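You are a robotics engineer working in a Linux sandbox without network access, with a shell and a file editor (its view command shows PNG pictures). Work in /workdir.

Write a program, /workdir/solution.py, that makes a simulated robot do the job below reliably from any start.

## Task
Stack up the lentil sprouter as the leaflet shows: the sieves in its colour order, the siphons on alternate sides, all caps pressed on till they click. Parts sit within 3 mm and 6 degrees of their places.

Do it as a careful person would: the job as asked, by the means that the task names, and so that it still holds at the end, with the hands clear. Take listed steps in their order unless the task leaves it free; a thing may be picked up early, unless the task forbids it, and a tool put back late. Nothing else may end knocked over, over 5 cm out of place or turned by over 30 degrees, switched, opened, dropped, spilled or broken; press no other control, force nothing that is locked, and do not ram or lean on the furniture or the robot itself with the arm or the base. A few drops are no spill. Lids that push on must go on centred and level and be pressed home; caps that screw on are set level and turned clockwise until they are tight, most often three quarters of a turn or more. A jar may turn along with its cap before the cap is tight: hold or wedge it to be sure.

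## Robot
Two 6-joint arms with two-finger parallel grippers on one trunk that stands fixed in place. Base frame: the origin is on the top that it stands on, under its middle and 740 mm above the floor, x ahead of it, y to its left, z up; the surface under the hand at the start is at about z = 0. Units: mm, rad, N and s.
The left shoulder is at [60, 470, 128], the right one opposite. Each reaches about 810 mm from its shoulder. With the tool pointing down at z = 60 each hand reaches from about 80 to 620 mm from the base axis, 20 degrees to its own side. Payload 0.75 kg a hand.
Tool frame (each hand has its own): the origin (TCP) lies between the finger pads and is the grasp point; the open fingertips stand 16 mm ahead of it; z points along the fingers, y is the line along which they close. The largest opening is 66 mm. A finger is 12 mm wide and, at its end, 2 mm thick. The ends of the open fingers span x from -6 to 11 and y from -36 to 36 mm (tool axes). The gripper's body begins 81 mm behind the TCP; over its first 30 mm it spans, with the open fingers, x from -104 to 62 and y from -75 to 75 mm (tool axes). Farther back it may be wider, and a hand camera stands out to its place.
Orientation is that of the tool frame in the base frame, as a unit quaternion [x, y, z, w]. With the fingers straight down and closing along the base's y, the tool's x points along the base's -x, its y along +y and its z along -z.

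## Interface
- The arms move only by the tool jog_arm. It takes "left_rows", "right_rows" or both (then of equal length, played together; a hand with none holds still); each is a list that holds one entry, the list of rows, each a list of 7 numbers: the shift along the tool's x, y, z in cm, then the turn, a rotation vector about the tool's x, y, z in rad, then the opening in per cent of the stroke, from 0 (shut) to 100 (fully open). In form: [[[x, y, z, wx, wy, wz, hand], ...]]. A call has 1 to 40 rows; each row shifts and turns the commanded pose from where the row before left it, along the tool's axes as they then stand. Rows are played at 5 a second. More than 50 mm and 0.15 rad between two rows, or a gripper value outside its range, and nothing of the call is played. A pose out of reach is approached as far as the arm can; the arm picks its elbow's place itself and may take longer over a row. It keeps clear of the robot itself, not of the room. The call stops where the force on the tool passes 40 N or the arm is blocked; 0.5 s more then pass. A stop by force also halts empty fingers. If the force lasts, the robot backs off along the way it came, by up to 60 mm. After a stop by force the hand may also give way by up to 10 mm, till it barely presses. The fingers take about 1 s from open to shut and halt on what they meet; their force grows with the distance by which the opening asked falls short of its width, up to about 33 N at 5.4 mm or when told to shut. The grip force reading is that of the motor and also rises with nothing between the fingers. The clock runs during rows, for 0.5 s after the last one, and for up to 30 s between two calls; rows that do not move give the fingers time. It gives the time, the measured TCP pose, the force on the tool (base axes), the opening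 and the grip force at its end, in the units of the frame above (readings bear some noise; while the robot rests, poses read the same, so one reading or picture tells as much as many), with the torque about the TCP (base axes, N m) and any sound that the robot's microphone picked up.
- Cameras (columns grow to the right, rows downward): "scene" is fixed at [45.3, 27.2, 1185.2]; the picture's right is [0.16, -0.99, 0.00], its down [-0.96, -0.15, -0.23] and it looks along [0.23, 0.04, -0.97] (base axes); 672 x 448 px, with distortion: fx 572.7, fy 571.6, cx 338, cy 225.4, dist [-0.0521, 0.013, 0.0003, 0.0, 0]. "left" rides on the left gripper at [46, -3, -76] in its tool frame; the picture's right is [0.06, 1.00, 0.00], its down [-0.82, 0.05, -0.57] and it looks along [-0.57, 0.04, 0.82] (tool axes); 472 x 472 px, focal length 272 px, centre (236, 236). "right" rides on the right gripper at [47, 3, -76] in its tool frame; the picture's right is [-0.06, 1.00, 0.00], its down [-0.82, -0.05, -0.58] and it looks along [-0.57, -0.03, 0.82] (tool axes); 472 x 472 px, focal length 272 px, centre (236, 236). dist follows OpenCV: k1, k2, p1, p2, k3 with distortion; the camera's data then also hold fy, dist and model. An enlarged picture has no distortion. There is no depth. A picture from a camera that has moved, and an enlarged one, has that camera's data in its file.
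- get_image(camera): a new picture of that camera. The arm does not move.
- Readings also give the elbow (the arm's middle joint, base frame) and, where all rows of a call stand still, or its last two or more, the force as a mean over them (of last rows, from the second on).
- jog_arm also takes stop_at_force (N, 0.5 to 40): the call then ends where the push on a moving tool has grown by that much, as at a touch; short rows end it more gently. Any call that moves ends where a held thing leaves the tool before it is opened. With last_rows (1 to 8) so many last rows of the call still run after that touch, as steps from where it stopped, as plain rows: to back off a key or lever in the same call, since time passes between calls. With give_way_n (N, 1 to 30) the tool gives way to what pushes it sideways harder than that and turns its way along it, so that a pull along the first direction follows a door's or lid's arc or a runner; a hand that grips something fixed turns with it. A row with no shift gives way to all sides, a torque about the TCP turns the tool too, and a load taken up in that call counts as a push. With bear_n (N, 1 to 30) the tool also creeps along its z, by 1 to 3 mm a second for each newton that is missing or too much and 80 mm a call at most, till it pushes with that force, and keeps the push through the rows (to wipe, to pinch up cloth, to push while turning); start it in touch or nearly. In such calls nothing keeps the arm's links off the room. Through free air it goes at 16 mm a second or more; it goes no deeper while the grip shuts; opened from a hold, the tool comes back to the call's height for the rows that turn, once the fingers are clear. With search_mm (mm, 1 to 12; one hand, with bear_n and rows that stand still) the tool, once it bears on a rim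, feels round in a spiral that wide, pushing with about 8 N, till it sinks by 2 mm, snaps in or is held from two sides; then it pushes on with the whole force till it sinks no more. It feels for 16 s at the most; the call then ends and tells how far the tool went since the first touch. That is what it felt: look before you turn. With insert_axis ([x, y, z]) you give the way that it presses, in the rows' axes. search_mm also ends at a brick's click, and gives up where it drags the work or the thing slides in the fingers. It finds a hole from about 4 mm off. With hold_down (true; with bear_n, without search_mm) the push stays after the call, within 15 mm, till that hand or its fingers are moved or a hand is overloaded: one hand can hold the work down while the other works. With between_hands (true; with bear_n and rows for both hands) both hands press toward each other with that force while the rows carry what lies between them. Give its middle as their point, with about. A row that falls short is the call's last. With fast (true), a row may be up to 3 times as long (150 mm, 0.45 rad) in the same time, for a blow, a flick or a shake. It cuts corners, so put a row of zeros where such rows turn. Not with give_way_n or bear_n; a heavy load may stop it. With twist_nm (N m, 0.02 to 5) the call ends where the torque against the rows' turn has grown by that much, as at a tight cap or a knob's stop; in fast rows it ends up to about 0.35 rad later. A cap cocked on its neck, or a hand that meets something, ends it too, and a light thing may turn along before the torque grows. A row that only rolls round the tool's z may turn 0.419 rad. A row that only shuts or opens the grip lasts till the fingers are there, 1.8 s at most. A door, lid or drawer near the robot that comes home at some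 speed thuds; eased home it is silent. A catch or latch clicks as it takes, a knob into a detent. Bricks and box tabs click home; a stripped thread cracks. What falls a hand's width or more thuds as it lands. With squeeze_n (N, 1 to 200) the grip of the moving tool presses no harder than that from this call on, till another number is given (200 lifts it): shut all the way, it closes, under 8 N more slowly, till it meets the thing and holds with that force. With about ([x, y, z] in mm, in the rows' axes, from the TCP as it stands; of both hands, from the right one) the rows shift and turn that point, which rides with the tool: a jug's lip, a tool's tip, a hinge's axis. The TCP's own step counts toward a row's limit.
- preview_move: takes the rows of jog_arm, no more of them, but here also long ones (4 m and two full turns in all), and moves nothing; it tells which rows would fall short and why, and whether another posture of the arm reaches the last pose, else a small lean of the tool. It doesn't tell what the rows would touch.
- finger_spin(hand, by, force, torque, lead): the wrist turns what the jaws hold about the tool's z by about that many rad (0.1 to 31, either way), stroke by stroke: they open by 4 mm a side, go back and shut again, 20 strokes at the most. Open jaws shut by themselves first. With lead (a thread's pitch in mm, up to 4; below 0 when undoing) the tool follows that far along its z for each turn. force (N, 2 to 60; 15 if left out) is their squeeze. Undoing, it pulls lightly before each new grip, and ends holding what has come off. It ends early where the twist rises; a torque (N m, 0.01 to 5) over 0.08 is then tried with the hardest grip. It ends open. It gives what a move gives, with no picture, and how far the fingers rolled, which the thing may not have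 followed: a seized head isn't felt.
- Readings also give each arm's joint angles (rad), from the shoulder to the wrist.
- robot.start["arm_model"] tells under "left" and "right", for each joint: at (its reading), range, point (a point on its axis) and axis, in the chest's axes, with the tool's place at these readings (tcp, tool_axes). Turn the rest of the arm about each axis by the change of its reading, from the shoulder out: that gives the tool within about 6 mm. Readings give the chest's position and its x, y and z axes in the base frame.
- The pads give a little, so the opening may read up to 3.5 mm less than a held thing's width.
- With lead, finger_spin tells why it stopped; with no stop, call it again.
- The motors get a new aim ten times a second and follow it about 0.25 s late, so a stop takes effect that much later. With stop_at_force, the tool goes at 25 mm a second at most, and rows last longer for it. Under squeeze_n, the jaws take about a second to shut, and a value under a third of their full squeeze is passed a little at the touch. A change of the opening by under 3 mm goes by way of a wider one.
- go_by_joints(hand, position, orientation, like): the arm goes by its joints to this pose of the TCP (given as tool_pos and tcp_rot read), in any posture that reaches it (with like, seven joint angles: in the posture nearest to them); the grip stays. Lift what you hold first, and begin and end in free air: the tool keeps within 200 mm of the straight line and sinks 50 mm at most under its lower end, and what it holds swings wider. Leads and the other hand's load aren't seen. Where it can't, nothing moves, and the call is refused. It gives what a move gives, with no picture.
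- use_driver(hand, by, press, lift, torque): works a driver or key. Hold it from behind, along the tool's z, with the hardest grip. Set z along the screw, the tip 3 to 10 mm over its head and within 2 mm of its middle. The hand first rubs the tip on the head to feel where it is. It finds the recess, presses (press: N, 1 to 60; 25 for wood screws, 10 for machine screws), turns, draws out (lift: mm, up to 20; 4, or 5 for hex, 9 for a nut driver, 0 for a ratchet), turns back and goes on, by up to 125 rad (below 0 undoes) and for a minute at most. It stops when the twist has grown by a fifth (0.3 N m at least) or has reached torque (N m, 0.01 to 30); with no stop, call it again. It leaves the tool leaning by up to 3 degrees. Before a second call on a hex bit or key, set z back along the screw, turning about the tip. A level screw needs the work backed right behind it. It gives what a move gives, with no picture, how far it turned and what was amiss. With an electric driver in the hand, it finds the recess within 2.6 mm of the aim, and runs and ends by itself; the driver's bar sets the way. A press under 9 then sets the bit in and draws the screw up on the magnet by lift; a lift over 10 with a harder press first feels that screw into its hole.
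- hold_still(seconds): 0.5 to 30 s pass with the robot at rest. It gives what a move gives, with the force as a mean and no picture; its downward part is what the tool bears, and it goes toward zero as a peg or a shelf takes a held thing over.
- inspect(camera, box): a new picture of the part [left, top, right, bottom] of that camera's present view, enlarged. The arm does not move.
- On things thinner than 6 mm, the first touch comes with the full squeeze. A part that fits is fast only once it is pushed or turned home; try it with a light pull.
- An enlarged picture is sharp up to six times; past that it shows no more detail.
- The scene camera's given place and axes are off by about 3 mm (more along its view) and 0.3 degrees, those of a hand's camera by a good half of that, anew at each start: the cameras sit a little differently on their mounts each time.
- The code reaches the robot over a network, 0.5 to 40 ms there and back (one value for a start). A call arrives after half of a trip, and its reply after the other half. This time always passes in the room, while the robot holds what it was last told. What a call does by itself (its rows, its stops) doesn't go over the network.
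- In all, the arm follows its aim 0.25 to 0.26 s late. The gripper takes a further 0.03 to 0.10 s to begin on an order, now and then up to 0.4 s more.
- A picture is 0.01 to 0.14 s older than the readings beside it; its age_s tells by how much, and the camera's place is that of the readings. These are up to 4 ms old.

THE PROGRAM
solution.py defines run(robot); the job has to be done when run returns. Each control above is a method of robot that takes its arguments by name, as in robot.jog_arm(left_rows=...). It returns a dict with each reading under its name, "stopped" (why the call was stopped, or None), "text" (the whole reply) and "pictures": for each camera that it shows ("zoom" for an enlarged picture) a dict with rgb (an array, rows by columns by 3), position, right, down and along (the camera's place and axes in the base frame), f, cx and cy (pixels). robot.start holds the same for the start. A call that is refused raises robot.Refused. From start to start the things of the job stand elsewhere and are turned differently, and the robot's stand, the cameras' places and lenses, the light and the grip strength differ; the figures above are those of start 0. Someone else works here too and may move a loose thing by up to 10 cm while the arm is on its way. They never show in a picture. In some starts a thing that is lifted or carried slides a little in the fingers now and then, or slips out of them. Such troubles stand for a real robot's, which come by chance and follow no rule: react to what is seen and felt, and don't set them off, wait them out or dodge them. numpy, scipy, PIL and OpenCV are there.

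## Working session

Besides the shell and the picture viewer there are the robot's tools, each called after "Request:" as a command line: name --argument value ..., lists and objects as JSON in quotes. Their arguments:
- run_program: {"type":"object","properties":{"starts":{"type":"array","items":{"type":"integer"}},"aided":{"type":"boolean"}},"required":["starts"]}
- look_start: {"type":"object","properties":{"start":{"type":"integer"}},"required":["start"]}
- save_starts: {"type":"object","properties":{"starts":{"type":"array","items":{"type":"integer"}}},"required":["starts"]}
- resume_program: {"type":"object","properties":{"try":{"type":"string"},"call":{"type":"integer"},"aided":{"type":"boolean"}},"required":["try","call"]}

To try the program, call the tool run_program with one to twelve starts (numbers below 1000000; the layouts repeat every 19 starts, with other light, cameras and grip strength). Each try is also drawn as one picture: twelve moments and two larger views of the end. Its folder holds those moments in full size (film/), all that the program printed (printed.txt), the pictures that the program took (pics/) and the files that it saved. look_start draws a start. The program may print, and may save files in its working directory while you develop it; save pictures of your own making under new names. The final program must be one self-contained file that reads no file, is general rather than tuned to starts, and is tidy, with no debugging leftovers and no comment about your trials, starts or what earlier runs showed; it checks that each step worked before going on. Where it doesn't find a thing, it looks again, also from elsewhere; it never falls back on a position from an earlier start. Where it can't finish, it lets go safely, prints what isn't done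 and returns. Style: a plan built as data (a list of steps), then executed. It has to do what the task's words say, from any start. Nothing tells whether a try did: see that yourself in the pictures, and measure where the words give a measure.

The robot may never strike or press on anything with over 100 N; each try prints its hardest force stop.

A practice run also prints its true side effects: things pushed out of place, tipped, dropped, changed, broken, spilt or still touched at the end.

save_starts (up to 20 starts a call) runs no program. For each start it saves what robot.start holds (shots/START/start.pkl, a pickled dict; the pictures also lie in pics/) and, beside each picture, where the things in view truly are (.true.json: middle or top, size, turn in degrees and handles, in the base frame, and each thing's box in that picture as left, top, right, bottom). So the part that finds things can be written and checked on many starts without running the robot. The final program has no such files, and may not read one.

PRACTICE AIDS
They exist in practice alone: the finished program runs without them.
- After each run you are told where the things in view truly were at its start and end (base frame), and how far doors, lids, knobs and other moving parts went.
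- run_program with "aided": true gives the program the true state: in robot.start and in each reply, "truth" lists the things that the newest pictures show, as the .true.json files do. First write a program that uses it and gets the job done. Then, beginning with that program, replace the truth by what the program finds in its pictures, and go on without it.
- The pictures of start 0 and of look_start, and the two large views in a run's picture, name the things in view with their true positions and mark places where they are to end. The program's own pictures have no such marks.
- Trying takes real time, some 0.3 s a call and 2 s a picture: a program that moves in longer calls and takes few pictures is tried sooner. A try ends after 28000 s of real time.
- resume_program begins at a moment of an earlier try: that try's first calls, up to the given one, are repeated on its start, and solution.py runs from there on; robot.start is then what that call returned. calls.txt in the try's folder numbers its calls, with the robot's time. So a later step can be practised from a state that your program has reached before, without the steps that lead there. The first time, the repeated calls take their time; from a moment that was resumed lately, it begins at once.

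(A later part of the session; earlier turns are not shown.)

```bash
cd /workdir && ls && ls src dev && wc -l src/* && cat src/a_geom.py src/b_shape.py
```

```text
all.py
dev
pics
runs
shots
solution.py
src
start0
view
dev:
007_start3.pkl
008_start10.pkl
b1.py
bench.py
c1.py
c2.py
clicks.sh
d1.py
d2.py
d3.py
d4.py
e1.py
e2.py
e3.py
e4.py
e5.py
e6.py
ed.py
errs.py
final.py
finger.py
finger2.py
jr.py
jv.py
k10.py
k11.py
k12.py
k7.py
k8.py
k9.py
kin1.py
kin2.py
kin3.py
kin4.py
kin5.py
kin6.py
l1.py
l2.py
laya.pkl
layb.pkl
layx.pkl
layy.pkl
leaf0.py
lean.py
lg.py
lib0.py
main.py
main2.py
mk.sh
mock.py
mockall.sh
mont.py
p1.py
pans.py
play.py
plot.py
rec.py
regress.py
rp.py
s1.py
s2.py
s3.py
shapefit.py
shear.py
slip.py
slots.py
stiff.py
sum.py
t1.py
t2.py
t3.py
t4.py
tile.py
tr.sh
truepose.py
vw.py
w1.py
worst.py

src:
a_geom.py
b_shape.py
c_fit.py
d_arm.py
e_belief.py
f_cell.py
g_plan.py
h_skills.py
i_job.py
   94 src/a_geom.py
  177 src/b_shape.py
  264 src/c_fit.py
  232 src/d_arm.py
   87 src/e_belief.py
  273 src/f_cell.py
  265 src/g_plan.py
  327 src/h_skills.py
  302 src/i_job.py
 2021 total
import itertools
import re
from dataclasses import dataclass
from functools import cache

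import cv2
import numpy as np
from scipy.linalg import block_diag
from scipy.sparse.csgraph import dijkstra
from scipy.spatial.transform import Rotation

# ---------------------------------------------------------------- poses (mm, rad)

UP = np.array([0.0, 0.0, 1.0])
DEG = np.pi / 180
norm = np.linalg.norm
inv = np.linalg.inv


def rot(vector):
    return cv2.Rodrigues(np.asarray(vector, float))[0]


def rotvec(matrix):
    return Rotation.from_matrix(matrix[:3, :3]).as_rotvec()


def pose(place=(0, 0, 0), turn=None):
    result = np.eye(4)
    result[:3, 3] = place
    if turn is not None:
        result[:3, :3] = turn
    return result


def flat(x, y, z=0.0, yaw=0.0):
    return pose((x, y, z), rot(UP * yaw))


def shifted(frame, by):
    return pose(by) @ frame


def apply(frame, points):
    return np.asarray(points, float) @ frame[:3, :3].T + frame[:3, 3]


def yaw_of(frame):
    return np.arctan2(frame[1, 0], frame[0, 0])


def tilt_of(frame):
    return np.arccos(np.clip(frame[2, 2], -1, 1))


def wrap(angle, period=2 * np.pi):
    return (angle + period / 2) % period - period / 2


def unit(vectors):
    return vectors / np.maximum(norm(vectors, axis=-1, keepdims=True), 1e-9)


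def nudged(frame, step):
    """The frame shifted by step[:3] and turned about its own origin by step[3:]."""
    return pose(frame[:3, 3] + step[:3], rot(step[3:]) @ frame[:3, :3])


def offset(frame, origin):
    """The step that nudges origin onto frame."""
    return np.r_[frame[:3, 3] - origin[:3, 3], rotvec(frame[:3, :3] @ origin[:3, :3].T)]


def skew(v):
    return np.array([[0, -v[2], v[1]], [v[2], 0, -v[0]], [-v[1], v[0], 0.0]])


def lever(arm):
    """Carries a small step of a rigid body to a point that lies arm further on."""
    result = np.eye(6)
    result[:3, 3:] = -skew(arm)
    return result


def spread(shift, turn):
    """A covariance of small steps from standard deviations, each one number or three."""
    return np.diag(np.r_[np.ones(3) * shift, np.ones(3) * turn] ** 2)


def twice(turn):
    """Turns both halves of a small step into other axes."""
    return np.kron(np.eye(2), turn[:3, :3])


# ---------------------------------------------------------------- shapes of the parts

class Solid:
    """A convex profile of (radius, height) points swept round a rectangle or a point."""

    def __init__(self, profile, core=(0, 0), x=0.0):
        self.profile = np.array(profile, float)
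        self.core = np.array(core, float)
        self.centre = np.array([x, 0.0])
        sides = unit(np.roll(self.profile, -1, 0) - self.profile)
        self.normals = np.c_[sides[:, 1], -sides[:, 0]]
        self.limits = (self.normals * self.profile).sum(1)
        self.rings = [np.vstack(columns) for columns in zip(*[
            self.ring(i) for i, (radius, _) in enumerate(self.profile) if radius > FILLED])]

    def ring(self, index):
        """Points along one edge, their tangents and the normals of the two faces there."""
        radius, height = self.profile[index]
        places, outward = [], []
        for quarter, signs in enumerate(QUARTERS):
            out = np.array([np.cos(quarter * np.pi / 2), np.sin(quarter * np.pi / 2)])
            reach = self.core[1 - quarter % 2] + min(radius, 0)
            for along in spaced(-reach, reach, 2.5):
                places.append(out * (self.core + radius) + along * np.array([-out[1], out[0]]))
                outward.append(out)
            for angle in spaced(0, np.pi / 2, 1.5 / max(radius, 0.1)) + quarter * np.pi / 2:
                outward.append(np.array([np.cos(angle), np.sin(angle)]))
                places.append(self.core * signs + radius * outward[-1])
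        outward, ones = np.array(outward), np.ones(len(places))
        faces = [np.c_[outward * n[0], ones * n[1]] for n in self.normals[[index - 1, index]]]
        return (np.c_[places + self.centre, ones * height],
                np.c_[-outward[:, 1], outward[:, 0], 0 * ones], *faces)

    def outline(self, eye):
        """Points, tangents and outward normals of the contour as seen from eye."""
        points, tangents, before, after = self.rings
        rays = eye - points
        turning = (rays * before).sum(1) * (rays * after).sum(1) < 0
        pieces = [(points[turning], tangents[turning], (before + after)[turning])]
        for low, high, normal in zip(self.profile, np.roll(self.profile, -1, 0), self.normals):
            if abs(normal[0]) < 0.3 or min(low[0], high[0]) <= 0 or norm(high - low) < 2.5:
                continue
            for signs, side in itertools.product(QUARTERS, (1, -1)):
                corner = self.centre + self.core * signs
                toward = eye[:2] - corner
                cosine = (low[0] - normal[1] * (eye[2] - low[1]) / normal[0]) / norm(toward)
                angle = np.arctan2(toward[1], toward[0]) + side * np.arccos(np.clip(cosine, -1, 1))
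                out = np.array([np.cos(angle), np.sin(angle)])
                if abs(cosine) < 1 and (out * signs > 0).all():
                    a, b = (np.r_[corner + out * end[0], end[1]] for end in (low, high))
                    shares = spaced(0, 1, 1.5 / norm(b - a))[:, None]
                    pieces.append((a + shares * (b - a), unit(b - a) + 0 * shares,
                                   np.r_[out * normal[0], normal[1]] + 0 * shares))
        return [np.vstack(columns) for columns in zip(*pieces)]

    def distance(self, points):
        """About how far points lie outside the solid; below zero inside."""
        dx = np.abs(points[..., 0] - self.centre[0]) - self.core[0]
        dy = np.abs(points[..., 1]) - self.core[1]
        radius = np.hypot(np.maximum(dx, 0), np.maximum(dy, 0)) + np.minimum(np.maximum(dx, dy), 0)
        return np.max([radius * n[0] + points[..., 2] * n[1] - limit
                       for n, limit in zip(self.normals, self.limits)], axis=0)

    def hides(self, points, eye, margin):
        """Which points lie behind the solid, grown by margin, as seen from eye."""
        rays = unit(eye - points)
        rays[np.abs(rays) < 1e-6] = 1e-6
        wide = self.core + self.profile[:, 0].max()
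        low = np.r_[self.centre - wide, self.profile[:, 1].min()] - max(margin, 0)
        high = np.r_[self.centre + wide, self.profile[:, 1].max()] + max(margin, 0)
        a, b = (low - points) / rays, (high - points) / rays
        enter, leave = np.maximum(np.minimum(a, b).max(1), 0), np.maximum(a, b).min(1)
        crossing = np.flatnonzero(leave > enter)
        lengths = np.linspace(enter[crossing], leave[crossing], 32)[..., None]
        hidden = np.zeros(len(points), bool)
        hidden[crossing] = (self.distance(points[crossing] + lengths * rays[crossing]) < margin).any(0)
        return hidden


QUARTERS = np.array([(1, 1), (-1, 1), (-1, -1), (1, -1)])
FILLED = -100.0


def spaced(low, high, step):
    count = int(round((high - low) / step))
    return low + (np.arange(count) + 0.5) * (high - low) / max(count, 1)


def block(length, width, corner, bottom, top, bevel=0.0, wall=None, x=0.0):
    """A box with round corners; with wall, only a frame of that thickness."""
    inner = FILLED if wall is None else corner - wall
    profile = [(inner, bottom), (corner, bottom), (corner, top - bevel)]
    profile += [(corner - bevel, top)] if bevel else []
    profile += [(inner + bevel, top), (inner, top - bevel)] if wall and bevel else [(inner, top)]
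    return Solid(profile, (length / 2 - corner, width / 2 - corner), x)


def post(width, bottom, top, bevel=0.0, wall=None, x=0.0):
    return block(width, width, width / 2, bottom, top, bevel, wall, x)


# Each colour's hue, as log(red / green) and log(blue / green), and the way in which its
# red, green and blue differ from those of the table.
COLOURS = {"white": ((0.08, -0.12), (-0.45, 0.2, 1)), "red": ((1.1, -0.35), (0.6, -1, -0.3)),
           "green": ((-0.25, -0.42), (-1, 1, 0.2)), "blue": ((-0.2, 0.3), (-1, 0, 1)),
           "orange": ((0.55, -0.62), (1, 0.3, -0.3)), "purple": ((0.33, 0.33), (-0.3, -0.5, 1)),
           "yellow": ((0.17, -0.88), (0.3, 1, -0.3))}


def hue_of(rgb):
    logs = np.log(rgb + 10)
    return logs[..., ::2] - logs[..., 1:2]


def colour_of(rgb):
    distances = [norm(hue_of(rgb) - hue, axis=-1) for hue, _ in COLOURS.values()]
    return np.array(list(COLOURS))[np.argmin(distances, axis=0)]


@dataclass(eq=False)
class Shape:
    name: str
    colour: str
    solids: list            # what stands out from the background
    marks: list = ()        # details that show by their shading alone
    milky: list = ()        # what hardly shows but hides what lies behind it
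    clear: list = ()        # what neither shows nor hides
    period: float = 0.0     # the turn after which its outline is the same; 0 if round
    ways: int = 18          # in how many turns about its axis it may be fitted
    level: float = 0.0      # the height of its outline as seen from above

    def __post_init__(self):
        self.opaque = [*self.solids, *self.marks]
        self.screens = [*self.opaque, *self.milky]
        whole = [*self.screens, *self.clear]
        self.hull = np.array([[*s.centre, *s.core, *s.profile.min(0), *s.profile.max(0)] for s in whole])
        self.skin = np.vstack([s.rings[0][::min(7, len(s.rings[0]) // 16)] for s in whole])
        self.girth = (self.hull[:, 3] + self.hull[:, 6]).max()
        self.turns = [flat(0, 0, 0, 2 * np.pi * k / self.ways) for k in range(self.ways)]

    def tint(self, height):
        """How its colour differs from its background: the table or, higher up, the grey stack."""
        (red, blue), tint = COLOURS[self.colour]
        if height > 25 and self.colour in ("orange", "yellow"):
            tint = np.array([red, 0, blue]) - (red + blue) / 3
        return unit(np.array(tint, float))


RIM, FOOT, FLOOR = 40.0, 7.0, 7.2
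SIPHON_X, SIPHON_TOP, BED_X = 42.0, 20.2, -17.6
LID_TOP, HANDLE_X, COLLAR_X, COLLAR_TOP, VENT_X, VENT_TOP = 11.6, 4.9, -35.9, 20.4, 40.1, 20.0
FUNNEL_NECK, FUNNEL_TIP = 31.7, 42.4

PAN = Shape("drip pan", "green",
            [block(123, 88, 2.5, 10.8, RIM, 1.1, 3.9), block(140, 104.7, 12, 0, 10.8)],
            period=np.pi, ways=1, level=8)
TRAY = Shape("tray", "white", [block(120.2, 85.2, 8.6, 36.3, RIM, 0.2, 3.04)],
             [block(2.4, 75.4, 1, FLOOR, 14.5, 0.6, x=23.3), post(7.7, FLOOR, SIPHON_TOP, 1, x=SIPHON_X)],
             [block(113, 78, 5, 0, FLOOR)], [block(120, 85, 8, FOOT, RIM, wall=3)],
             period=np.pi, ways=1, level=39)
LID = Shape("lid", "green", [block(120, 84.9, 2, FOOT, LID_TOP, 1.8), block(112.5, 78.3, 4.2, 0, FOOT)],
            [post(21.7, LID_TOP, COLLAR_TOP, 0.8, 4.6, x=COLLAR_X),
             post(7.7, LID_TOP, VENT_TOP, 1, x=VENT_X),
             block(13.3, 35.2, 4, LID_TOP, 29.3, 2.2, x=HANDLE_X)],
            period=np.pi, ways=1, level=8)
FUNNEL = Shape("funnel", "white",
               [Solid([(FILLED, 0), (25, 0), (25, 15.2), (9.8, FUNNEL_NECK), (FILLED, FUNNEL_NECK)])],
               [post(12, FUNNEL_NECK, FUNNEL_TIP, 1)], level=10)
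CAP = Shape("siphon cap", "red", [post(15, 0, 18.2, 1.5)], level=9)
VENT = Shape("vent cap", "white", [post(21.4, 0, 14.9, 2)], level=7)
LEAFLET = Shape("leaflet", "white", [block(420, 297, 1, -2, 0)], clear=[block(420, 297, 1, -40, 0)])
SIEVES = {colour: Shape(colour + " sieve", colour, [block(76, 76, 5.7, 0, 5)],
                        [post(11.8, 5, 18.4, 0.8)], period=np.pi / 2, ways=2, level=3)
          for colour in ("blue", "green", "orange", "purple", "yellow")}
PARTS = {PAN: 1, TRAY: 5, LID: 1, **dict.fromkeys(SIEVES.values(), 1), FUNNEL: 1, VENT: 1, CAP: 5}
```

```bash
cd /workdir && cat src/c_fit.py src/d_arm.py
```

```text
# ---------------------------------------------------------------- fitting shapes to a picture

class View:
    """A picture without distortion, and the camera that took it."""

    def __init__(self, picture, lens):
        self.rgb = picture["rgb"].astype(np.float32)
        self.focal = picture["f"]
        self.centre = np.array([picture["cx"], picture["cy"]]) - 0.5
        self.lens = lens
        self.camera = lens.frame
        self.blocked = np.zeros(self.rgb.shape[:2], np.uint8)
        self.claimed = np.zeros(self.rgb.shape[:2], np.float32)
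        self.balls = np.zeros((0, 4))

    @property
    def eye(self):
        return self.camera[:3, 3]

    def local(self, points):
        return (points - self.eye) @ self.camera[:3, :3]

    def pixels(self, points):
        local = self.local(points)
        return self.centre + self.focal * local[..., :2] / np.maximum(local[..., 2:], 1.0)

    def scale(self, point):
        """Pixels to a millimetre at that point."""
        return self.focal / max(self.local(point)[2], 60.0)

    def shows(self, pixels, border=2):
        size = np.array(self.blocked.shape[::-1])
        whole = np.clip(np.round(pixels), 0, size - 1).astype(int)
        inside = ((pixels >= border) & (pixels <= size - 1 - border)).all(-1)
        return inside & (self.blocked[whole[..., 1], whole[..., 0]] == 0)

    def sees(self, points, covers=()):
        """Which points are in the picture, with neither an arm nor a cover before them."""
        seen = self.shows(self.pixels(points)) & ~behind_balls(self.balls, points, self.eye)
        seen[seen] = ~hidden_by(covers, points[seen], self.eye, 1.0)
        return seen


def behind_balls(balls, points, eye):
    rays, centres = points - eye, balls[:, :3] - eye
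    along = unit(rays) @ centres.T
    return (((centres ** 2).sum(1) - along ** 2 < balls[:, 3] ** 2)
            & (along < norm(rays, axis=1)[:, None]) & (along > 0)).any(1)


def camera_of(picture):
    axes = np.array([picture[name] for name in ("right", "down", "along")]).T
    return pose(picture["position"], Rotation.from_matrix(axes).as_matrix())


def sample(image, pixels):
    """Values of image between its pixels; pixels is rows x columns x 2."""
    return cv2.remap(image, pixels.astype(np.float32), None, cv2.INTER_LINEAR,
                     borderMode=cv2.BORDER_REPLICATE)


def hidden_by(bodies, points, eye, margin):
    hidden = np.zeros(len(points), bool)
    for solids, frame in bodies:
        back = inv(frame)
        for solid in solids:
            hidden |= solid.hides(apply(back, points), apply(back, eye), margin)
    return hidden


def silhouette(view, shape, frame):
    """The outline of a shape and of its marks: points, normals in the picture and tints."""
    eye = apply(inv(frame), view.eye)
    pieces = [solid.outline(eye) for solid in shape.opaque]
    points, tangents, outward = (np.vstack(columns) @ frame[:3, :3].T for columns in zip(*pieces))
    points += frame[:3, 3]
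    tinted = np.arange(len(points)) < sum(len(piece[0]) for piece in pieces[:len(shape.solids)])
    pixels = view.pixels(points)
    normals = unit(view.pixels(points + 0.1 * tangents) - pixels)[:, ::-1] * (1, -1)
    normals *= np.sign((normals * (view.pixels(points + 0.1 * outward) - pixels)).sum(1))[:, None]
    behind = points + unit(outward) * 0.7 + 200 * unit(points - view.eye)
    facing, outer = ~hidden_by([(shape.opaque, frame)], np.r_[points, behind],
                               view.eye, -0.15).reshape(2, -1)
    tinted &= outer
    return points[facing], normals[facing], np.outer(tinted[facing], shape.tint(frame[2, 3]))


def contour(view, shape, frame, covers=()):
    """The visible part of the silhouette, and its share of the whole."""
    points, normals, tints = silhouette(view, shape, frame)
    seen = view.sees(points, covers)
    return points[seen], normals[seen], tints[seen], seen.mean()


def edges_across(view, pixels, normals, tints, reach):
    """The strongest colour steps on each normal: their distances (pixels) and merits (0 to 1)."""
    steps = np.arange(-np.ceil(reach) - 1.5, np.ceil(reach) + 2, 0.5)
    lines = pixels[:, None] + steps[:, None] * normals[:, None]
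    sideways = (normals[:, ::-1] * (1, -1))[:, None]
    colours = sum(sample(view.rgb, lines + k * sideways) for k in (-1.2, 0, 1.2)) / 3
    change = (colours[:, :-3] - colours[:, 3:]) / (
        (colours[:, :-3] + colours[:, 3:]).mean(2, keepdims=True) / 2 + 25)
    change = 1.8 * change - 0.8 * change.mean(2, keepdims=True)
    size = norm(change, axis=2)
    left, middle, right = size[:, :-2], size[:, 1:-1], size[:, 2:]
    peak = (middle >= left) & (middle > right) & (middle > 0.05) & view.shows(lines[:, 2:-3], 1)
    agrees = (change[:, 1:-1] * tints[:, None]).sum(2) / (middle + 1e-6)
    merits = peak * middle / (middle + 0.2) * np.clip(0.55 + 2 * agrees, 0.15, 1)
    merits *= 1 - sample(view.claimed, lines[:, 2:-3])
    places = steps[2:-3] + 0.25 + 0.25 * (left - right) / np.minimum(left + right - 2 * middle, -1e-6)
    best = np.argsort(-merits, axis=1)[:, :5]
    merits = np.take_along_axis(merits, best, 1)
    return np.where(merits > 0, np.take_along_axis(places, best, 1), 0), merits


def edge_rates(view, points, normals, origin):
    """How far each outline point moves along its normal (pixels) as its body is nudged."""
    local = view.local(points)
    slope = np.c_[normals, -(normals * local[:, :2]).sum(1) / local[:, 2]] * view.focal / local[:, 2:]
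    slope = slope @ view.camera[:3, :3].T
    return np.c_[slope, np.cross(points - origin, slope)]


WORTH = 40.0        # how many independent points a long outline is worth
SWELL = 0.7


@dataclass
class Fit:
    pose: np.ndarray
    support: float = 0.0        # share of the visible outline that lies on an edge
    detail: float = 0.0         # how strongly the marks show
    share: float = 0.0          # share of the outline that is visible
    colour: np.ndarray = None
    overrun: float = 0.0        # share of the outline beyond which that colour goes on
    information: np.ndarray = None
    pull: np.ndarray = None


def fit(view, shape, guess, doubt, covers, start, reach):
    """Moves a shape from start until its outline lies on edges.

    guess and its covariance doubt hold the result in place where the picture does not. Blur may
    swell or shrink the whole outline, so that is fitted too, as a seventh unknown.
    """
    frame, scale = start, view.scale(start[:3, 3])
    finest = max(0.7, 0.22 * scale)
    stiffness = block_diag(inv(doubt), (SWELL * finest) ** -2)
    for widths in np.geomspace(max(reach * 0.6, finest), finest, 12).reshape(3, 4):
        points, normals, tints, share = contour(view, shape, frame, covers)
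        pixels, tinted = view.pixels(points), tints.any(1)
        if tinted.sum() < 6:
            return Fit(frame)
        places, merits = edges_across(view, pixels, normals, tints, 2 * widths[0] + 1)
        rates = np.c_[edge_rates(view, points, normals, frame[:3, 3]), tinted]
        strayed, step, rows = np.r_[offset(frame, guess), 0], np.zeros(7), np.arange(len(points))
        for width in np.repeat(widths, 2):
            misses = places - (rates @ step)[:, None]
            likely = merits * np.exp(-0.5 * (misses / width) ** 2)
            chosen = likely.argmax(1)
            weights = likely[rows, chosen] / (width * finest) * WORTH / (len(points) + 2 * WORTH)
            information = rates.T @ (rates * weights[:, None])
            step = np.linalg.solve(information + stiffness,
                                   rates.T @ (weights * places[rows, chosen]) - stiffness @ strayed)
        frame = nudged(frame, step[:6])
    information -= np.outer(information[6], information[6]) / (information + stiffness)[6, 6]
    matched = likely.max(1)
    inside, outside = sample(view.rgb, np.array([pixels + way * scale * normals for way in (-1.5, 3)])[:, tinted])
    colour = np.median(inside, 0)
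    return Fit(frame, np.minimum(matched[tinted] / 0.4, 1).mean(),
               matched[~tinted].sum() / ((~tinted).sum() + 10), share, colour,
               np.mean(colour_of(outside) == colour_of(colour)),
               information[:6, :6], (stiffness @ (strayed + step))[:6])


def slopes(rgb, tint, blur):
    """The directions in which a picture loses that tint; clear edges all count alike."""
    likeness = np.log(rgb + 25) @ (1.8 * tint - 0.8 * tint.mean()).astype(np.float32)
    slope = -np.dstack(np.gradient(cv2.GaussianBlur(likeness, (0, 0), blur))[::-1])
    return slope / (norm(slope, axis=2, keepdims=True) + np.float32(0.07 / blur))


def starts_near(view, shape, guess, doubt, covers):
    """The likeliest poses on a grid that spans the doubt, and the grid's pitch in pixels."""
    points, normals, tints, _ = contour(view, shape, guess, covers)
    picked = np.flatnonzero(tints.any(1))
    picked = picked[::len(picked) // 70 + 1]
    if len(picked) < 6:
        return [], 0.0
    points, normals = points[picked], normals[picked]
    root = np.linalg.cholesky(doubt)
    _, sizes, ways = np.linalg.svd(edge_rates(view, points, normals, guess[:3, 3]) @ root)
    sizes = sizes * np.sqrt(2 / len(points)) + 1e-6
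    if sizes[0] < 1.5:
        return [guess], 1 + 2 * sizes[0]
    pitch = 2.0
    while np.prod(2 * (counts := (3.5 * sizes / pitch).astype(int)) + 1) > 30000:
        pitch *= 1.1
    pegs = np.indices(2 * counts + 1).reshape(6, -1).T - counts
    pegs = pegs[norm(pegs * pitch / sizes, axis=1) < 3.8]
    grid = pegs * pitch / sizes
    steps = grid @ ways @ root.T
    turns = Rotation.from_rotvec(steps[:, 3:]).as_matrix().transpose(0, 2, 1)
    pixels = view.pixels((points - guess[:3, 3]) @ turns + (guess[:3, 3] + steps[:, :3])[:, None])
    slope = slopes(view.rgb, shape.tint(guess[2, 3]), 0.6 * pitch)
    scores = (sample(slope, pixels) * normals).sum(2).mean(1) - 0.004 * (grid ** 2).sum(1)
    starts = []
    while len(starts) < 3 and scores.max() > 0.05:
        best = scores.argmax()
        starts.append(nudged(guess, steps[best]))
        scores[scores < 0.6 * scores[best]] = 0
        scores[norm(pegs - pegs[best], axis=1) < 2.2] = 0
    return starts, 2 * pitch + 0.5


def locate(view, shape, guess, doubt, covers=()):
    starts, reach = starts_near(view, shape, guess, doubt, covers)
    return max((fit(view, shape, guess, doubt, covers, start, reach) for start in starts),
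               key=lambda result: result.support, default=Fit(guess))


def from_above(view, level, cell=1.5):
    """The picture redrawn as a map of the plane at that height; None if it shows no table."""
    (near, far), (right, left) = TABLE
    grid = np.dstack(np.meshgrid(np.arange(near, far, cell), np.arange(left, right, -cell), [level]))
    pixels = view.pixels(grid)
    shown = view.shows(pixels)
    if shown.sum() < 2000 or view.eye[2] < level + 60:
        return None
    part = np.ix_(*[np.arange(kept.min(), kept.max() + 1) for kept in np.nonzero(shown)])
    cx, cy = (view.eye - grid[part][0, 0])[:2] * (1, -1) / cell + 0.5
    picture = dict(rgb=sample(view.rgb, pixels[part]), f=(view.eye[2] - level) / cell, cx=cx, cy=cy)
    plan = View(picture, view.lens)
    plan.camera, plan.blocked = pose(view.eye, np.diag([1, -1, -1])), ~shown[part]
    return plan, grid[part]


def likely_places(view, shape, most, height):
    """Level poses at that height where the picture looks like this shape, the best first."""
    mapped = from_above(view, height + shape.level)
    if mapped is None:
        return []
    plan, grid = mapped
    middle = grid[~plan.blocked].mean(0)
    half = int(1.3 * norm(shape.skin, axis=1).max() * plan.scale(middle)) + 3
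    slope = slopes(plan.rgb, shape.tint(height), 1.5) * ~plan.blocked[..., None]
    slope = cv2.copyMakeBorder(slope, half, half, half, half, cv2.BORDER_CONSTANT)
    yaws, scores = np.arange(0, max(shape.period, DEG), 5 * DEG), []
    for yaw in yaws:
        points, normals, tints = silhouette(plan, shape, flat(*middle[:2], height, yaw))
        pixels = plan.pixels(points) - plan.pixels(middle) + 0.7 * normals
        columns, rows = np.clip(np.round(pixels).astype(int).T + half, 0, 2 * half)
        stencil = np.zeros((2 * half + 1, 2 * half + 1, 2), np.float32)
        np.add.at(stencil, (rows, columns), normals * tints.any(1)[:, None] / tints.any(1).sum())
        scores.append(cv2.matchTemplate(slope, stencil, cv2.TM_CCORR))
    best, places = np.max(scores, axis=0), []
    while len(places) < most and best.max() > 0.2:
        row, column = np.unravel_index(best.argmax(), best.shape)
        yaw = yaws[np.argmax([score[row, column] for score in scores])]
        places.append(flat(*grid[row, column, :2], height, yaw))
        cv2.circle(best, (int(column), int(row)), half // 3 + 2, 0, -1)
    return places


# ---------------------------------------------------------------- the arms

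AXES = np.array([(0, 0, 1), (0, 1, 0), (0, 1, 0), (0, 0, 1), (0, 1, 0), (0, 0, 1)], float)
LINKS = np.array([(0, 0, 0), (59.55, 0, 300), (0, 0, 200), (0, 0, 100), (0, 0, 104.8), (0, 0, 95)])
LOWEST = np.array([-2.9, -1.2, 0.36, -2.9, 0.25, -2.9])
HIGHEST = np.array([2.9, 1.17, 2.75, 2.9, 2.12, 2.9])
DOWN = np.diag([-1.0, 1.0, -1.0, 1.0])
STROKE = 66.0
TABLE = ((20, 720), (-600, 720))

# What is unknown of an arm: its joints' zeros, their bending under load, where its base
# stands, and a remainder at the tool that changes from place to place.
ZEROS, BENDING, BASE, SLACK = slice(0, 6), slice(6, 12), slice(12, 15), slice(15, 21)
SLACK_DOUBT = spread(0.8, 0.25 * DEG)
ARM_DOUBT = block_diag(spread(np.array([1.5, 1, 1]) * DEG, np.array([3.5, 2.5, 2.5]) * DEG),
                       spread(0.05 * DEG, 0.4 * DEG), np.diag([6, 6, 4]) ** 2, SLACK_DOUBT)
LENS_DOUBT = spread((1.5, 1.5, 3), 0.25 * DEG)


def chain(joints):
    """The tool's pose and the joints' places and axes, all from the shoulder."""
    turn, place, places, axes = np.eye(3), np.zeros(3), [], []
    for axis, link, angle in zip(AXES, LINKS, joints):
        places.append(place)
        axes.append(turn @ axis)
        turn = turn @ rot(axis * angle)
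        place = place + turn @ link
    return pose(place, turn), np.array(places), np.array(axes)


def unchain(tool):
    """Joint angles for a tool pose; beyond reach the elbow comes out straight."""
    x, y, z = tool[:3, 3] - LINKS[4:, 2].sum() * tool[:3, 2]
    upper, fore, kink = norm(LINKS[1]), LINKS[2:4, 2].sum(), np.arctan2(*LINKS[1, ::2])
    cosine = (x * x + y * y + z * z - upper ** 2 - fore ** 2) / (2 * upper * fore)
    elbow = np.arccos(np.clip(cosine, -1, 1))
    waist = np.arctan2(y, x)
    raised = np.arctan2(np.hypot(x, y), z) - np.arctan2(np.sin(elbow), upper / fore + np.cos(elbow))
    wrist = (rot(UP * waist) @ rot(AXES[1] * (raised + elbow))).T @ tool[:3, :3]
    return np.array([waist, raised - kink, elbow + kink, np.arctan2(wrist[1, 2], wrist[0, 2]),
                     tilt_of(wrist), np.arctan2(wrist[2, 1], -wrist[2, 0])])


def loads(joints):
    """The hand's weight as a torque on each joint, in hand weights times 100 mm."""
    _, places, axes = chain(joints)
    arms = places[5] - places
    return (axes[:, 1] * arms[:, 0] - axes[:, 0] * arms[:, 1]) / 100


def sag_and_friction(joints):
    """How far each joint hangs from its aim, and how far to either side of that it sticks."""
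    load = loads(joints)
    return (load * (0, 4.9, 2, 8, 3, 0) / 1000,
            ((2, 4.5, 3, 2, 3, 2.5) + abs(load) * (0, 3.2, 1, 2, 1, 0)) / 1000)


@cache
def hand_balls(gap):
    """Balls (centre and radius, in the tool's frame) that fill the fingers and the hand."""
    balls = [(x, side * (gap / 2 + y), 15 - back, radius)
             for side in (1, -1) for back in (0, 5, 11, 19, 29, 42)
             for radius in [0.9 + 0.17 * back]
             for x, y in ((-1.9 - 0.36 * back + radius, radius),
                          (8 + 0.19 * back - radius, 1.6 + 0.48 * back - radius))]
    balls += [(x, side * (gap / 2 + y), z, 19) for side in (1, -1)
              for x, y, z in ((-15, 15, -52), (5, 22, -52), (-12, 26, -80), (8, 26, -80))]
    balls += [(0, y, -115, 34) for y in (-40, 0, 40)]
    balls += [(40, 0, -98, 22), (-50, 0, -125, 25), (-80, 0, -112, 33), (0, 0, -160, 40)]
    return np.array(balls)


FINGER = np.array([(8.6, -0.4, 16.4), (8.6, 2.4, 16.4), (-2.8, -0.4, 16.4), (-30, -0.4, -55),
                   (19, 22, -40), (29, 50, -55), (-45, 50, -55)])


class Arm:
    """One arm: its readings, the pose that it is told, and the errors of its model."""

    def __init__(self, cell, name, side):
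        self.cell, self.name, self.side = cell, name, side
        self.shoulder = np.array([60.0, 470.0 * side, 128.0])
        self.errors = np.zeros(len(ARM_DOUBT))
        self.slot = cell.belief.enrol(self, ARM_DOUBT)
        self.opening = self.gap = STROKE
        self.load = self.grasp = None
        start = cell.robot.start
        self.joints = self.told(self.tool_in(start))
        self.lose_step()
        self.mount = inv(self.tool_in(start)) @ camera_of(start["pictures"][name])
        self.lens = Body(cell.belief, self.mount, twice(self.mount) @ LENS_DOUBT @ twice(self.mount).T, self)

    @property
    def other(self):
        return next(arm for arm in self.cell.arms if arm is not self)

    def tool_in(self, reply):
        return pose(reply[self.name + "_tool_pos"],
                    Rotation.from_quat(reply[self.name + "_tcp_rot"]).as_matrix())

    def told(self, tool):
        """The joint angles that the robot itself links with a tool pose."""
        return unchain(shifted(tool, -self.shoulder))

    def nominal(self, joints):
        return shifted(chain(joints)[0], self.shoulder)

    def tool_at(self, joints):
        """Where the tool truly is at these readings."""
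        bent = joints + self.errors[ZEROS] + self.errors[BENDING] * loads(joints)
        return nudged(shifted(self.nominal(bent), self.errors[BASE]), self.errors[SLACK])

    def joints_for(self, tool):
        """The readings at which the tool truly has this pose."""
        bent = self.told(shifted(nudged(tool, -self.errors[SLACK]), -self.errors[BASE]))
        joints = bent - self.errors[ZEROS]
        return joints - self.errors[BENDING] * loads(joints)

    @property
    def frame(self):
        return self.tool_at(self.joints)

    def rates(self):
        tool, places, axes = chain(self.joints + self.errors[ZEROS])
        by_joint = np.vstack([np.cross(axes, tool[:3, 3] - places).T, axes.T])
        rates = np.zeros((6, len(self.cell.belief.doubt)))
        rates[:, self.slot] = np.c_[by_joint, by_joint * loads(self.joints), np.eye(6, 3), np.eye(6)]
        return rates

    def correct(self, step):
        self.errors += step

    def note(self, tool):
        """Takes in a reading of the tool's pose."""
        joints = self.told(tool)
        way = norm((joints - self.joints) * (400, 400, 300, 200, 200, 100))
        kept = np.exp(-way / 2000 - (way / 200) ** 2)
        self.errors[SLACK] *= kept
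        self.cell.belief.fade(self.slot[SLACK], kept, SLACK_DOUBT)
        self.joints = joints

    def balls(self, joints, gap):
        """Balls that fill the hand and, after them, the arm."""
        places, hand = chain(joints + self.errors[ZEROS])[1], hand_balls(round(gap))
        upper_arm = rot(UP * joints[0]) @ rot(AXES[1] * joints[1]) @ UP * LINKS[1, 2]
        limbs = self.shoulder + self.errors[BASE] + np.vstack([
            np.linspace(places[4], places[2], 7), np.linspace(upper_arm, 0, 5, endpoint=False)])
        return np.c_[np.vstack([apply(self.tool_at(joints), hand[:, :3]), limbs]),
                     np.r_[hand[:, 3], np.full(len(limbs), 42)]]

    def line(self, *tools):
        """Joint angles along straight lines through these tool poses."""
        path = [self.joints_for(tools[0])]
        for start, end in zip(tools, tools[1:]):
            step = offset(end, start)
            count = int(norm(step * (1, 1, 1, 200, 200, 200)) / 15) + 1
            path += [self.joints_for(nudged(start, step * k / count)) for k in range(1, count + 1)]
        return path

    def aims_along(self, path, pace):
        """One aim a row that takes the joints along path in spite of sag and friction."""
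        path = np.array([self.joints, *path])
        path = np.vstack([np.linspace(a, b, 5) for a, b in zip(path, path[1:])])
        tools = [chain(joints)[0] for joints in path]
        steps = np.array([offset(b, a) for a, b in zip(tools, tools[1:])])
        lengths = np.max([norm(steps[:, :3], axis=1), 300 * norm(steps[:, 3:], axis=1),
                          280 * abs(np.diff(path, axis=0)).max(1)], axis=0)
        marks = np.r_[0, np.cumsum(lengths + 1e-9)]
        speeds = [0.35, 0.7, *np.ones(max(0, int(np.ceil(marks[-1] / pace - 2.2)))), 0.7, 0.35, 0.1]
        lead = self.told(self.aim) - self.joints + sag_and_friction(self.joints)[0]
        aims, last = [self.told(self.aim)], self.joints
        for mark in np.cumsum(speeds) / sum(speeds) * marks[-1]:
            joints = np.array([np.interp(mark, marks, angles) for angles in path.T])
            sag, friction = sag_and_friction(joints)
            stuck = np.clip(lead, -friction - 0.004, friction + 0.004) * np.exp(-30 * abs(joints - last))
            lead = np.clip(lead + 4 * (joints - last),
                           np.minimum(-friction, stuck), np.maximum(friction, stuck))
            step = offset(chain(joints - sag + lead)[0], chain(aims[-1])[0])
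            count = 1 + int(max(norm(step[:3]) / 48, norm(step[3:]) / 0.145))
            aims += list(np.linspace(aims[-1], joints - sag + lead, count + 1)[1:])
            last = joints
        return aims[1:]

    def play(self, aims, **options):
        """Sends joint aims as rows, rounded as the robot rounds them."""
        for first in range(0, len(aims), 40):
            rows = []
            for joints in aims[first:first + 40]:
                step = inv(self.aim) @ self.nominal(joints)
                shift, turn = np.round(step[:3, 3] / 10, 2), np.round(rotvec(step), 4)
                self.aim = self.aim @ pose(10 * shift, rot(turn))
                rows.append([float(v) for v in (*shift, *turn, 100 * self.opening / STROKE)])
            reply = self.cell.call("jog_arm", **{self.name + "_rows": [rows]}, **options)
            if options or reply["stopped"] or any("out of reach" in key for key in reply):
                for arm in self.cell.arms:
                    arm.lose_step()
            if not options and (reply["stopped"] or abs(self.joints - joints).max() > 0.15):
                raise Trouble(f"the {self.name} arm stopped short")
        return reply

    def follow(self, path, pace=36.0):
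        return self.play(self.aims_along(path, pace))

    def move(self, *tools, pace=12.0):
        return self.follow(self.line(self.frame, *tools)[1:], pace)

    def grip(self, opening):
        rows = int(abs(opening - self.gap) / 12) + 3
        self.opening = opening
        return self.play([self.told(self.aim)] * rows)

    def lose_step(self):
        """After a stop the robot picks the commanded pose itself; this is a guess at it."""
        self.aim = self.nominal(self.joints - sag_and_friction(self.joints)[0])
        self.in_step = False

    def get_in_step(self):
        """Makes the robot's commanded pose known again; needs free air round the hand."""
        if self.in_step:
            return
        self.lose_step()
        self.cell.call("go_by_joints", hand=self.name, position=self.aim[:3, 3].tolist(),
                       orientation=Rotation.from_matrix(self.aim[:3, :3]).as_quat().tolist())
        self.in_step = True

    def posture(self, bearing, radius, height, lean=0.0, roll=0.0):
        """Joint angles by degrees toward the other arm, reach, height, outward lean and roll."""
        turn = rot(AXES[1] * -lean * DEG) @ DOWN[:3, :3] @ rot(UP * roll * self.side * DEG)
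        return unchain(flat(0, 0, 0, -self.side * bearing * DEG)
                       @ pose((radius, 0, height - self.shoulder[2]), turn))
```

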